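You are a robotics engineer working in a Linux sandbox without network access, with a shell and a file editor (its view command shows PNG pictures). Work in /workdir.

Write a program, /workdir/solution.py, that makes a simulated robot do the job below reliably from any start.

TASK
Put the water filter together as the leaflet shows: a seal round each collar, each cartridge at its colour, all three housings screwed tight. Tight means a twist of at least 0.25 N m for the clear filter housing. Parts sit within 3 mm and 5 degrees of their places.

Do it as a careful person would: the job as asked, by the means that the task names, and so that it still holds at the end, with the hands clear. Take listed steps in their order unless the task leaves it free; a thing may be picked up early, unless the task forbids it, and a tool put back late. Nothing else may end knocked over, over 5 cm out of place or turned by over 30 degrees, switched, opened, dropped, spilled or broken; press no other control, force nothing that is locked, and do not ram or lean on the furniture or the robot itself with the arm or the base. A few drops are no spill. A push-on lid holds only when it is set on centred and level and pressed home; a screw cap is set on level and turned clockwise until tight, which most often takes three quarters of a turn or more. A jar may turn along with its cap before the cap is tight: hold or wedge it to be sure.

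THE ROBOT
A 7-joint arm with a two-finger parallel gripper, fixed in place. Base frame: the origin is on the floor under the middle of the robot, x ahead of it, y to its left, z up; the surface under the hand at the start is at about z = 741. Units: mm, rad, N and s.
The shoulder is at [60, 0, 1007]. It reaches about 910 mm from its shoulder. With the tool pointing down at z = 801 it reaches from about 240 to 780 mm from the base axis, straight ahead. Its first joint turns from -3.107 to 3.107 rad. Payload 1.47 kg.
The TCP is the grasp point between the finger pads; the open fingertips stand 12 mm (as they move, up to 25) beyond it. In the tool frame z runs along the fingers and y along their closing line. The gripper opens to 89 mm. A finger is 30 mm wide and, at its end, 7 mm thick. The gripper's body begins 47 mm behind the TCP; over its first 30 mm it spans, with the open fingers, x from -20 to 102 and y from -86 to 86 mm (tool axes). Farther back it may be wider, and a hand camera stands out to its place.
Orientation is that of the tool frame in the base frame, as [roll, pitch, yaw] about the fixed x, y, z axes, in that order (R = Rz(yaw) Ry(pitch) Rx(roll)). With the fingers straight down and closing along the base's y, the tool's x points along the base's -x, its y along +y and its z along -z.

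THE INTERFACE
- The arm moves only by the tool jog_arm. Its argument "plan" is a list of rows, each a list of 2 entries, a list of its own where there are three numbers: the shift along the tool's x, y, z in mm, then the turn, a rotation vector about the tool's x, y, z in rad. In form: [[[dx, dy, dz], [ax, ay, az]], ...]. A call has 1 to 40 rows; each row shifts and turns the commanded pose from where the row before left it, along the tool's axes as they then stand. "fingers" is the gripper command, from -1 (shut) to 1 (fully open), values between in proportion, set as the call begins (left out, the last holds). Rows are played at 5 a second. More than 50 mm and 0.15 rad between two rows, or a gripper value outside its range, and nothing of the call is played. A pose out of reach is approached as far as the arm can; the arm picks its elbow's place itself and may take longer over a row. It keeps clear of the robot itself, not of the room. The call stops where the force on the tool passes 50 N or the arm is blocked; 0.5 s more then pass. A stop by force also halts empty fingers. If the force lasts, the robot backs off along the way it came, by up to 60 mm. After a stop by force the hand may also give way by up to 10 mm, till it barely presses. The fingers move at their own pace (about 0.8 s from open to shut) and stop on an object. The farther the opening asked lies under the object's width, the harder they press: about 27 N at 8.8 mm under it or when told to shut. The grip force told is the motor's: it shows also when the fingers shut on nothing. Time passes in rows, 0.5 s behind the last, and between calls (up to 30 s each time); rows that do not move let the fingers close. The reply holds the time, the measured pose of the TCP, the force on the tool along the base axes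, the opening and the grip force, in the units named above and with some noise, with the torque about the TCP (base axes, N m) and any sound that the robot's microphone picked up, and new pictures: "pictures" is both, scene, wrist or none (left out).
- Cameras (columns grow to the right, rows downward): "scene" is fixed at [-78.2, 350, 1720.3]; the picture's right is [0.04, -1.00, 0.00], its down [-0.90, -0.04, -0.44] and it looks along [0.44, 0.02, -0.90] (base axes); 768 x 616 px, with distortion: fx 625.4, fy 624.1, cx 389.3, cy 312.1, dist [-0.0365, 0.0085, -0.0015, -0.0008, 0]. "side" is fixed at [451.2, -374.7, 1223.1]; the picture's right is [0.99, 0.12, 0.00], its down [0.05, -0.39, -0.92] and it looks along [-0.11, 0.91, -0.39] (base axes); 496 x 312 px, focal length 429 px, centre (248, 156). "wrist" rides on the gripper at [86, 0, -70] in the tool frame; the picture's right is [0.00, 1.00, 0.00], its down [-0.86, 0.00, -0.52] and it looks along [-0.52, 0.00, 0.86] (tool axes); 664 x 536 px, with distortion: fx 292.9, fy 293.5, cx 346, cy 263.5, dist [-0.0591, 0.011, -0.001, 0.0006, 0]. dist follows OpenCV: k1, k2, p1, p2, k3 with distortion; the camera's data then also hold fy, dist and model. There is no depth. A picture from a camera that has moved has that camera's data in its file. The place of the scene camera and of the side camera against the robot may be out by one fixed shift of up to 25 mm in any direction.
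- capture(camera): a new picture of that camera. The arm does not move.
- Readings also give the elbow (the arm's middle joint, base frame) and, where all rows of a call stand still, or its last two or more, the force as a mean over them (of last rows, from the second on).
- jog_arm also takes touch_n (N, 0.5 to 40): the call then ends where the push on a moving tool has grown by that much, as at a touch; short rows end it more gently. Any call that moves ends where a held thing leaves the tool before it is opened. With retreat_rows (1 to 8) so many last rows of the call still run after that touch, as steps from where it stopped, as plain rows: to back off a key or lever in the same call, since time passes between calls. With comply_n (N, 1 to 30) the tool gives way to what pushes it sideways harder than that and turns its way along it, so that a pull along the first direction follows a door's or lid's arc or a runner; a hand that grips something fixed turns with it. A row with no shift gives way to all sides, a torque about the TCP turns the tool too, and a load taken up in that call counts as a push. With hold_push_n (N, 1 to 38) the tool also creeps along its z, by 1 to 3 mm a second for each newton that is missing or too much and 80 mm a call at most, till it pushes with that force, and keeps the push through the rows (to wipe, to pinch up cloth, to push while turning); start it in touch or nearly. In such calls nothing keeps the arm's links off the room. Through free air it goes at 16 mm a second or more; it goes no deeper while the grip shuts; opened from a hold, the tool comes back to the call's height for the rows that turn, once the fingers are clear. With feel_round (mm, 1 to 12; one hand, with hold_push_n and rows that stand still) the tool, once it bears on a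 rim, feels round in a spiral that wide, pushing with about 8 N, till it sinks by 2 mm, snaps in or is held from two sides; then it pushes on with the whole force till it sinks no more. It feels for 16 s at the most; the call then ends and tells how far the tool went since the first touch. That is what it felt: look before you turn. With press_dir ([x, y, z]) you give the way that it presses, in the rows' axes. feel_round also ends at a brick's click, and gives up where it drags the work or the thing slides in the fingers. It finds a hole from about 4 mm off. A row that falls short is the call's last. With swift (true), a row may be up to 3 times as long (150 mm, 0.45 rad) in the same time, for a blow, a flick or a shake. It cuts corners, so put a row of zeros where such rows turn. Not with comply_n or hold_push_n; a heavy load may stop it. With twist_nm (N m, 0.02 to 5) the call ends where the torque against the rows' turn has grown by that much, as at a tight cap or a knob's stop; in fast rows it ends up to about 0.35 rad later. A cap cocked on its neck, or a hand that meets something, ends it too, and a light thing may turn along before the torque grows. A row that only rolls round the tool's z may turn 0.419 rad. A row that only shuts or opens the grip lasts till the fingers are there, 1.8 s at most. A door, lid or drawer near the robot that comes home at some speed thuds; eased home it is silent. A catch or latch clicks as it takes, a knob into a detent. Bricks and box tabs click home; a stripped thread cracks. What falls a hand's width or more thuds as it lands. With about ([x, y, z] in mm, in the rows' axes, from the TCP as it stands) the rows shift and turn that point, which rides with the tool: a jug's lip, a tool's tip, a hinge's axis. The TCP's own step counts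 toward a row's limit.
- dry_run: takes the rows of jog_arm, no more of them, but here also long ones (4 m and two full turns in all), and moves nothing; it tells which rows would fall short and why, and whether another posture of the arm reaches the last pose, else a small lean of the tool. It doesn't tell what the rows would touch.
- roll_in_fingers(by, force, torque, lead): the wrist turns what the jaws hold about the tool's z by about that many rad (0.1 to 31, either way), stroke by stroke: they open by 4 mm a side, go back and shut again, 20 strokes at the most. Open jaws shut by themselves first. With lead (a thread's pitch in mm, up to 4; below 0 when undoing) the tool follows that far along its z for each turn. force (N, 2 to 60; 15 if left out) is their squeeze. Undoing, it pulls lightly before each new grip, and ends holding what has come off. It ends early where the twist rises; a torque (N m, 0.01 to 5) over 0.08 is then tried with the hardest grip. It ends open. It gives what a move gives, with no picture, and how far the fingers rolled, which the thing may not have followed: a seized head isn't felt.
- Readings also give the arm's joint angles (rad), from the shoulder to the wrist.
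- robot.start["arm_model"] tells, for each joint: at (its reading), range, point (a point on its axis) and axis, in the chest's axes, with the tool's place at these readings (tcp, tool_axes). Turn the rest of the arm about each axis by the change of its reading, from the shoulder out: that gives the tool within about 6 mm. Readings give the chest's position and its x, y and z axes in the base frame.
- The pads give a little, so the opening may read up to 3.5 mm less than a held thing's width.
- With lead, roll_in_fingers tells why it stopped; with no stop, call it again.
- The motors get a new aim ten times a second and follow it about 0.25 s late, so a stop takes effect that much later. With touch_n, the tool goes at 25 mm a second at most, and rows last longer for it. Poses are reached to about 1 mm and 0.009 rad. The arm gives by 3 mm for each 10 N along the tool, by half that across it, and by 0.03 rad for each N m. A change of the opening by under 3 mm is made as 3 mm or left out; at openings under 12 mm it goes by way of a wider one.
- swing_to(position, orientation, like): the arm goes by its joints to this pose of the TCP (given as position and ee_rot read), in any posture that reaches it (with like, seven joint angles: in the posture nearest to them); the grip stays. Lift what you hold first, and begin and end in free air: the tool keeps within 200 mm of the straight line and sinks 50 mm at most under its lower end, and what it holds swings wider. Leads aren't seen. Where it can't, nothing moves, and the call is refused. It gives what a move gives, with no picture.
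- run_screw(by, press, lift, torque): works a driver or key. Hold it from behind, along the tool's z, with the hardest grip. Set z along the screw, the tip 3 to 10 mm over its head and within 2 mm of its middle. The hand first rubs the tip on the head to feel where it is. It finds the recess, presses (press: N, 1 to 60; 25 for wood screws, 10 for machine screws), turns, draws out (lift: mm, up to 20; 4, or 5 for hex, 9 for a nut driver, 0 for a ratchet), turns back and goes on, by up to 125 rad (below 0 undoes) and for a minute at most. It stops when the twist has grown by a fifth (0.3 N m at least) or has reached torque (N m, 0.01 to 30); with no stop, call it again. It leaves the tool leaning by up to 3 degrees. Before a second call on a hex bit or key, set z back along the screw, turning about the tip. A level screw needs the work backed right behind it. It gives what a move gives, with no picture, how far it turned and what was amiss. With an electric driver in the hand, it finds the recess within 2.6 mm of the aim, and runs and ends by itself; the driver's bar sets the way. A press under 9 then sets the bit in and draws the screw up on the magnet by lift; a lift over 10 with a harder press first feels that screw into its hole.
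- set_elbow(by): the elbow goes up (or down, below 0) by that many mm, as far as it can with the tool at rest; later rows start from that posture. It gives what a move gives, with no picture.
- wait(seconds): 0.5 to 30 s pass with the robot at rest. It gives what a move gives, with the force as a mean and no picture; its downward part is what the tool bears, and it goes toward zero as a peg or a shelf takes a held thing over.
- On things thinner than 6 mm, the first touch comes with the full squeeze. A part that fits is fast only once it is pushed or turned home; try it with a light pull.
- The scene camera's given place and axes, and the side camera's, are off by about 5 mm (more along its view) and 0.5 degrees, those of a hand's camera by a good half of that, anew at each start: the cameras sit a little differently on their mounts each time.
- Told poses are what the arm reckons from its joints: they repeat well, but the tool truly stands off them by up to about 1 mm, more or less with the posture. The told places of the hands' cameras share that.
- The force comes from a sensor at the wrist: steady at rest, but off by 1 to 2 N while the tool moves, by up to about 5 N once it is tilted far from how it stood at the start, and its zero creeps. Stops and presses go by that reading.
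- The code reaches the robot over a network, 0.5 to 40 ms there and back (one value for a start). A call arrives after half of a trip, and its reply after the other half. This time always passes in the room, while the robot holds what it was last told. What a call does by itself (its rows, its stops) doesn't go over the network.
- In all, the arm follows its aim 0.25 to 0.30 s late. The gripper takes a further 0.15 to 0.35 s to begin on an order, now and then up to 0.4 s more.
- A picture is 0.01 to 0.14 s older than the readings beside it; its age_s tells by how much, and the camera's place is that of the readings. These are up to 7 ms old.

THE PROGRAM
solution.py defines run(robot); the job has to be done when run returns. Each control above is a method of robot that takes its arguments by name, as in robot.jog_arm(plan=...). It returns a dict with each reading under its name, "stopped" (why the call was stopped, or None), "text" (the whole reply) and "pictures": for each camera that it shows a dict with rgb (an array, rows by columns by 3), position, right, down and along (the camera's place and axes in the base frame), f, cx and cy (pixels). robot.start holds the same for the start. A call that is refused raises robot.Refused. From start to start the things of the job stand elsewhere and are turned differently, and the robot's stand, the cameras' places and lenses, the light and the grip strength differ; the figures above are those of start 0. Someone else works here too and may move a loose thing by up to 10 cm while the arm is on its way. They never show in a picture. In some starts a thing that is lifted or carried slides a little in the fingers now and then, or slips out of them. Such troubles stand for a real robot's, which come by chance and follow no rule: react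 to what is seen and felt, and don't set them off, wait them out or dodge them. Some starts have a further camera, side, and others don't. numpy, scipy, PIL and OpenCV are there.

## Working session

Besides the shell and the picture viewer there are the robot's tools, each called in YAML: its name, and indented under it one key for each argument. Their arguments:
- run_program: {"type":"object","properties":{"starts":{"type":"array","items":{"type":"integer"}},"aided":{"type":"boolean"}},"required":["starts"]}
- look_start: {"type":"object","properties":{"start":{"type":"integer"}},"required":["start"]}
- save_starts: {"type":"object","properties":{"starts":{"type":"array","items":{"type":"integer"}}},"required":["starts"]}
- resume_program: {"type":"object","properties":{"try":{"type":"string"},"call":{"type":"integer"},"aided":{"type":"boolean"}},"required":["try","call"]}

Start 0 reads:
time: 0.0
position: [456.7, 276.6, 1012.0]
ee_rot: [-3.141, 0.0, 3.142]
ft_force: [0.0, 0.0, 0.0]
torque: [0.0, 0.0, 0.0]
grip_width: 88.8
grasp_force: 0.1
joint angles: [0.531, 0.021, 0.079, 1.887, -0.002, 1.234, -2.531]
elbow: [108.0, 33.1, 1299.1]
chest position: [-0.1, -0.1, 1007.1]
chest axes: [[1.0, 0.0002, 0.0], [-0.0002, 1.0, 0.0], [0.0, 0.0, 1.0]]
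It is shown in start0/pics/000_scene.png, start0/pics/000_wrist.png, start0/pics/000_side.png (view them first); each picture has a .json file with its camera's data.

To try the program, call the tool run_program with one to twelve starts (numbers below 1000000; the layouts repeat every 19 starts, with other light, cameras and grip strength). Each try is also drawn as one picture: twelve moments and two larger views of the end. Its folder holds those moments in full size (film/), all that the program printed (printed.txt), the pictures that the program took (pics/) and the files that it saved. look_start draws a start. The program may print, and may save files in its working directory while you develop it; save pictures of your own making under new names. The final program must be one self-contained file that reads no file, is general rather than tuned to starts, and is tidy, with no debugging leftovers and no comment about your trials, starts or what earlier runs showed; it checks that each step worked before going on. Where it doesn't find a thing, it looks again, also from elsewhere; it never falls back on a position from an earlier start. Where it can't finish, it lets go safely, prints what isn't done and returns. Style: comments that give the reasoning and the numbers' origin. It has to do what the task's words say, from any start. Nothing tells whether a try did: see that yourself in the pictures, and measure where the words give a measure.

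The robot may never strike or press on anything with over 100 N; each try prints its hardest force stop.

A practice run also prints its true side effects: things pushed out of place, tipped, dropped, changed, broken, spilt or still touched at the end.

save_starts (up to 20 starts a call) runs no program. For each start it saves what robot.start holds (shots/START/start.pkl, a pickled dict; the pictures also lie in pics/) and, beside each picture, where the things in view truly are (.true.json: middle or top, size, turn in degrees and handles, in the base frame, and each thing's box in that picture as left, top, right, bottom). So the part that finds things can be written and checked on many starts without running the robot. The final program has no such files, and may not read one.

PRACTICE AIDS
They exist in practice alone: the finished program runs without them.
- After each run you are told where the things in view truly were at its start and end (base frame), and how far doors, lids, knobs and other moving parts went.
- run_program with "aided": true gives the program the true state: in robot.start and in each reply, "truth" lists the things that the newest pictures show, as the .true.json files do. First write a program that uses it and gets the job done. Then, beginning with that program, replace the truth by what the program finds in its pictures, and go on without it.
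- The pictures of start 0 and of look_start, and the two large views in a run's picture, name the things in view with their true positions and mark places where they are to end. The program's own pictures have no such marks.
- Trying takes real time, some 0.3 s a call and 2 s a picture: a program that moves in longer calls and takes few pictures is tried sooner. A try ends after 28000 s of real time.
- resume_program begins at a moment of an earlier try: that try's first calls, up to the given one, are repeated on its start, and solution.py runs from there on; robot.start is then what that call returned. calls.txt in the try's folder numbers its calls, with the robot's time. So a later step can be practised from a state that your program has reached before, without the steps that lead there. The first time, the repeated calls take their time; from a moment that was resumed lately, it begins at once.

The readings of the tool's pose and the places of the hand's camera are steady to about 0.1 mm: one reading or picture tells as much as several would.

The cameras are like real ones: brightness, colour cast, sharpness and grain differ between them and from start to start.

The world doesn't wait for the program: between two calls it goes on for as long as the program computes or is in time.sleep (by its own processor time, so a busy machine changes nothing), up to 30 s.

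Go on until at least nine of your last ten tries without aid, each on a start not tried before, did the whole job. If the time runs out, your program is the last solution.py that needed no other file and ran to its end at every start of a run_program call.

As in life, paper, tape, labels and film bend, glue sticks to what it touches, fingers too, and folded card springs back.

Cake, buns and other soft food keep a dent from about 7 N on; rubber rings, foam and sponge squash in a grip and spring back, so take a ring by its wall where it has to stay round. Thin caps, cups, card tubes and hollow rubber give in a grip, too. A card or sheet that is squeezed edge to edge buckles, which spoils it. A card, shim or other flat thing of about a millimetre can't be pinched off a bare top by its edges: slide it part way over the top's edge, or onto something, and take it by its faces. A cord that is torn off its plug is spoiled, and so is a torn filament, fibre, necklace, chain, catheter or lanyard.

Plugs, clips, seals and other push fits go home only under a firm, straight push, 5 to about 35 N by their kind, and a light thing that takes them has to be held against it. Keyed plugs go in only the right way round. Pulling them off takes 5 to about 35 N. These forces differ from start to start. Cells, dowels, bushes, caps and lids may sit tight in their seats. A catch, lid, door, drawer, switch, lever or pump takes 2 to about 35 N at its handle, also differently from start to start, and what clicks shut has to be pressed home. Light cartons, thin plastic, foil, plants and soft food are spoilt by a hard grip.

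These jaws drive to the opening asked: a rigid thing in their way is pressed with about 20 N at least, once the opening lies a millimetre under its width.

```bash
cd /workdir; ls -laR . | head -50; cat start0/pics/*.json; nproc; python3 -c "import cv2,scipy,numpy;print(cv2.__version__,scipy.__version__,numpy.__version__)"
```

```text
.:
total 16
drwxr-xr-x  4 agent agent 4096 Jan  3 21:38 .
drwxr-xr-x 22 root  root  4096 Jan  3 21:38 ..
drwxr-xr-x  2 agent agent 4096 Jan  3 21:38 pics
drwxr-xr-x  3 agent agent 4096 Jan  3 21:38 start0

./pics:
total 8
drwxr-xr-x 2 agent agent 4096 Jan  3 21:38 .
drwxr-xr-x 4 agent agent 4096 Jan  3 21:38 ..

./start0:
total 12
drwxr-xr-x 3 agent agent 4096 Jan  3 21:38 .
drwxr-xr-x 4 agent agent 4096 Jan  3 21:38 ..
drwxr-xr-x 2 agent agent 4096 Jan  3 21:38 pics

./start0/pics:
total 1340
drwxr-xr-x 2 agent agent   4096 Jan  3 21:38 .
drwxr-xr-x 3 agent agent   4096 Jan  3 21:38 ..
-rw-r--r-- 1 agent agent    276 Jan  1  1970 000_scene.json
-rw-r--r-- 1 agent agent 593225 Jan  1  1970 000_scene.png
-rw-r--r-- 1 agent agent    195 Jan  1  1970 000_side.json
-rw-r--r-- 1 agent agent 278007 Jan  1  1970 000_side.png
-rw-r--r-- 1 agent agent    269 Jan  1  1970 000_wrist.json
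-rw-r--r-- 1 agent agent 478314 Jan  1  1970 000_wrist.png
{"position": [-78.2, 350.0, 1720.3], "right": [0.0429, -0.9991, 0.0], "down": [-0.8983, -0.0386, -0.4378], "along": [0.4374, 0.0188, -0.8991], "f": 625.4, "cx": 389.3, "cy": 312.1, "fy": 624.1, "dist": [-0.0365, 0.0085, -0.0015, -0.0008, 0], "model": "radial", "age_s": 0.038}{"position": [451.2, -374.7, 1223.1], "right": [0.9925, 0.1221, 0.0], "down": [0.0482, -0.3917, -0.9188], "along": [-0.1122, 0.912, -0.3946], "f": 428.6, "cx": 248.0, "cy": 156.0, "age_s": 0.051}{"position": [372.7, 276.3, 1082.6], "right": [-0.0012, 1.0, 0.0004], "down": [0.8551, 0.0008, 0.5184], "along": [0.5184, 0.001, -0.8551], "f": 292.9, "cx": 346.0, "cy": 263.5, "fy": 293.5, "dist": [-0.0591, 0.011, -0.001, 0.0006, 0], "model": "radial", "age_s": 0.023}2
4.12.0 1.16.1 2.3.5
```

View /workdir/start0/pics/000_scene.png

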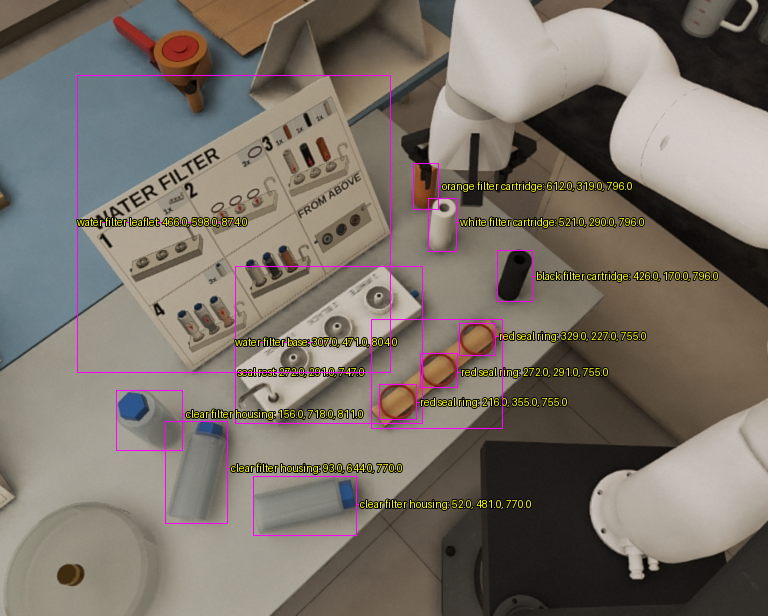

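View /workdir/start0/pics/000_wrist.png

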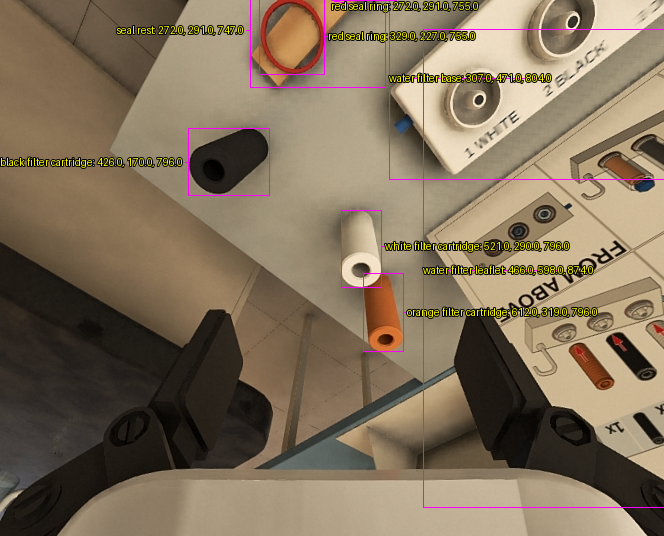

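View /workdir/start0/pics/000_side.png

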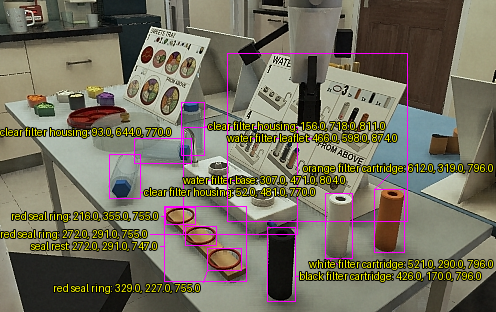

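save_starts:
  starts: [0,1,2,3,4,5,6,7,8,9,10,11,12,13,14,15,16,17,18,19]

```text
shots/0: start.pkl, pics/000_scene.true.json, pics/000_wrist.true.json, pics/000_side.true.json
shots/1: start.pkl, pics/000_scene.true.json, pics/000_wrist.true.json, pics/000_side.true.json
shots/2: start.pkl, pics/000_scene.true.json, pics/000_wrist.true.json, pics/000_side.true.json
shots/3: start.pkl, pics/000_scene.true.json, pics/000_wrist.true.json, pics/000_side.true.json
shots/4: start.pkl, pics/000_scene.true.json, pics/000_wrist.true.json, pics/000_side.true.json
shots/5: start.pkl, pics/000_scene.true.json, pics/000_wrist.true.json, pics/000_side.true.json
shots/6: start.pkl, pics/000_scene.true.json, pics/000_wrist.true.json, pics/000_side.true.json
shots/7: start.pkl, pics/000_scene.true.json, pics/000_wrist.true.json, pics/000_side.true.json
shots/8: start.pkl, pics/000_scene.true.json, pics/000_wrist.true.json, pics/000_side.true.json
shots/9: start.pkl, pics/000_scene.true.json, pics/000_wrist.true.json, pics/000_side.true.json
shots/10: start.pkl, pics/000_scene.true.json, pics/000_wrist.true.json, pics/000_side.true.json
shots/11: start.pkl, pics/000_scene.true.json, pics/000_wrist.true.json, pics/000_side.true.json
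shots/12: start.pkl, pics/000_scene.true.json, pics/000_wrist.true.json, pics/000_side.true.json
shots/13: start.pkl, pics/000_scene.true.json, pics/000_wrist.true.json, pics/000_side.true.json
shots/14: start.pkl, pics/000_scene.true.json, pics/000_wrist.true.json, pics/000_side.true.json
shots/15: start.pkl, pics/000_scene.true.json, pics/000_wrist.true.json, pics/000_side.true.json
shots/16: start.pkl, pics/000_scene.true.json, pics/000_wrist.true.json, pics/000_side.true.json
shots/17: start.pkl, pics/000_scene.true.json, pics/000_wrist.true.json, pics/000_side.true.json
shots/18: start.pkl, pics/000_scene.true.json, pics/000_wrist.true.json, pics/000_side.true.json
shots/19: start.pkl, pics/000_scene.true.json, pics/000_wrist.true.json, pics/000_side.true.json
```

```bash
cd /workdir; ls shots/0 shots/0/pics; cat shots/0/pics/000_scene.true.json; python3 -c "
import pickle
s=pickle.load(open('shots/0/start.pkl','rb'))
for k,v in s.items():
    if k!='pictures': print(k,v)
for c,p in s['pictures'].items():
    print(c,{k:(v if k!='rgb' else v.shape) for k,v in p.items()})
"
```

```text
shots/0:
pics
start.pkl

shots/0/pics:
000_scene.json
000_scene.png
000_scene.true.json
000_side.json
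000_side.png
000_side.true.json
000_wrist.json
000_wrist.png
000_wrist.true.json
{"time_s": 0.0, "things": [{"name": "water filter base", "centre": [307.0, 471.0, 804.0], "size": [347.0, 105.0, 126.0], "yaw": 132.0, "tilt": 0, "foot_top_z": [741.0, 867.0], "box": [235, 266, 422, 423]}, {"name": "red seal ring", "centre": [216.0, 355.0, 755.0], "size": [58.0, 58.0, 4.0], "yaw": -49.0, "tilt": 0, "foot_top_z": [753.0, 757.0], "box": [379, 384, 416, 419]}, {"name": "white filter cartridge", "centre": [521.0, 290.0, 796.0], "size": [39.0, 39.0, 110.0], "yaw": 131.0, "tilt": 0, "foot_top_z": [741.0, 851.0], "box": [428, 198, 456, 251]}, {"name": "red seal ring", "centre": [272.0, 291.0, 755.0], "size": [58.0, 58.0, 4.0], "yaw": -49.0, "tilt": 0, "foot_top_z": [753.0, 757.0], "box": [420, 353, 457, 387]}, {"name": "black filter cartridge", "centre": [426.0, 170.0, 796.0], "size": [39.0, 39.0, 110.0], "yaw": 50.0, "tilt": 0, "foot_top_z": [741.0, 851.0], "box": [497, 250, 532, 301]}, {"name": "red seal ring", "centre": [329.0, 227.0, 755.0], "size": [58.0, 58.0, 4.0], "yaw": -49.0, "tilt": 0, "foot_top_z": [753.0, 757.0], "box": [459, 323, 495, 355]}, {"name": "orange filter cartridge", "centre": [612.0, 319.0, 796.0], "size": [39.0, 39.0, 110.0], "yaw": 16.0, "tilt": 0, "foot_top_z": [741.0, 851.0], "box": [413, 163, 438, 209]}, {"name": "clear filter housing", "centre": [52.0, 481.0, 770.0], "size": [58.0, 58.0, 139.0], "yaw": -75.0, "tilt": 90, "foot_top_z": [741.0, 799.0], "box": [253, 476, 356, 535]}, {"name": "clear filter housing", "centre": [93.0, 644.0, 770.0], "size": [58.0, 58.0, 139.0], "yaw": -5.0, "tilt": 90, "foot_top_z": [741.0, 799.0], "box": [165, 421, 227, 523]}, {"name": "clear filter housing", "centre": [156.0, 718.0, 811.0], "size": [58.0, 58.0, 139.0], "yaw":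 -64.0, "tilt": 0, "foot_top_z": [741.0, 880.0], "box": [116, 390, 182, 450]}, {"name": "seal rest", "centre": [272.0, 291.0, 747.0], "size": [250.0, 36.0, 12.0], "yaw": -49.0, "tilt": 0, "foot_top_z": [741.0, 753.0], "box": [371, 319, 502, 428]}, {"name": "water filter leaflet", "centre": [466.0, 598.0, 874.0], "size": [420.0, 193.0, 265.0], "yaw": -48.0, "tilt": 0, "foot_top_z": [741.0, 1007.0], "box": [77, 75, 390, 372]}]}stopped None
text time: 0.0
position: [456.7, 276.6, 1012.0]
ee_rot: [-3.141, 0.0, 3.142]
ft_force: [0.0, 0.0, 0.0]
torque: [0.0, 0.0, 0.0]
grip_width: 88.8
grasp_force: 0.1
joint angles: [0.531, 0.021, 0.079, 1.887, -0.002, 1.234, -2.531]
elbow: [108.0, 33.1, 1299.1]
chest position: [-0.1, -0.1, 1007.1]
chest axes: [[1.0, 0.0002, 0.0], [-0.0002, 1.0, 0.0], [0.0, 0.0, 1.0]]
time 0.0
position [456.7, 276.6, 1012.0]
ee_rot [-3.141, 0.0, 3.142]
ft_force [0.0, 0.0, 0.0]
torque [0.0, 0.0, 0.0]
grip_width 88.8
grasp_force 0.1
joint angles [0.531, 0.021, 0.079, 1.887, -0.002, 1.234, -2.531]
elbow [108.0, 33.1, 1299.1]
chest position [-0.1, -0.1, 1007.1]
chest axes [[1.0, 0.0002, 0.0], [-0.0002, 1.0, 0.0], [0.0, 0.0, 1.0]]
arm_model {'at': [0.53093, 0.02147, 0.07871, 1.88653, -0.00192, 1.23342, -2.53125], 'range': [[-3.05433, 3.05433], [-2.02458, 2.05949], [-3.05433, 3.05433], [-0.05236, 3.15905], [-3.05433, 3.05433], [-1.65806, 3.10669], [-3.05433, 3.05433]], 'point': [[60.0, 0.0, 0.0], [60.0, 0.0, 0.0], [65.4, 3.2, 292.9], [108.4, 33.2, 291.8], [394.4, 233.0, 251.7], [394.4, 233.0, 251.7], [456.7, 276.6, 154.7]], 'axis': [[0.0, 0.0, 1.0], [-0.5064, 0.8623, 0.0], [0.0185, 0.0108, 0.9998], [-0.5726, 0.8198, 0.0017], [0.7734, 0.5408, -0.3307], [-0.5731, 0.8195, -0.0001], [0.0004, 0.0001, -1.0]], 'slides': [False, False, False, False, False, False, False], 'tcp':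 [456.8, 276.6, 4.9], 'tool_axes': [[-1.0, 0.0, -0.0004], [0.0, 1.0, 0.0001], [0.0004, 0.0001, -1.0]]}
scene {'position': array([ -78.2,  350. , 1720.3]), 'right': array([ 0.0429, -0.9991,  0.    ]), 'down': array([-0.8983, -0.0386, -0.4378]), 'along': array([ 0.4374,  0.0188, -0.8991]), 'f': 625.4, 'cx': 389.3, 'cy': 312.1, 'fy': 624.1, 'dist': array([-0.0365,  0.0085, -0.0015, -0.0008,  0.    ]), 'model': 'radial', 'age_s': 0.038, 'rgb': (616, 768, 3)}
wrist {'position': array([ 372.7,  276.3, 1082.6]), 'right': array([-1.2e-03,  1.0e+00,  4.0e-04]), 'down': array([8.551e-01, 8.000e-04, 5.184e-01]), 'along': array([ 0.5184,  0.001 , -0.8551]), 'f': 292.9, 'cx': 346.0, 'cy': 263.5, 'fy': 293.5, 'dist': array([-0.0591,  0.011 , -0.001 ,  0.0006,  0.    ]), 'model': 'radial', 'age_s': 0.023, 'rgb': (536, 664, 3)}
side {'position': array([ 451.2, -374.7, 1223.1]), 'right': array([0.9925, 0.1221, 0.    ]), 'down': array([ 0.0482, -0.3917, -0.9188]), 'along': array([-0.1122,  0.912 , -0.3946]), 'f': 428.6, 'cx': 248.0, 'cy': 156.0, 'age_s': 0.051, 'rgb': (312, 496, 3)}
```

```bash
cd /workdir; mkdir -p v; python3 -c "
import cv2,numpy as np
for j in range(5):
    ims=[cv2.imread(f'shots/{i}/pics/000_scene.png') for i in range(4*j,4*j+4)]
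    print([i.shape for i in ims])
    ims=[cv2.resize(i,(768,616)) for i in ims]
    cv2.imwrite(f'v/sc{j}.png',np.vstack([np.hstack(ims[:2]),np.hstack(ims[2:])]))
"
```

```text
[(616, 768, 3), (616, 768, 3), (616, 768, 3), (616, 768, 3)]
[(616, 768, 3), (616, 768, 3), (616, 768, 3), (616, 768, 3)]
[(616, 768, 3), (616, 768, 3), (616, 768, 3), (616, 768, 3)]
[(616, 768, 3), (616, 768, 3), (616, 768, 3), (616, 768, 3)]
[(616, 768, 3), (616, 768, 3), (616, 768, 3), (616, 768, 3)]
```

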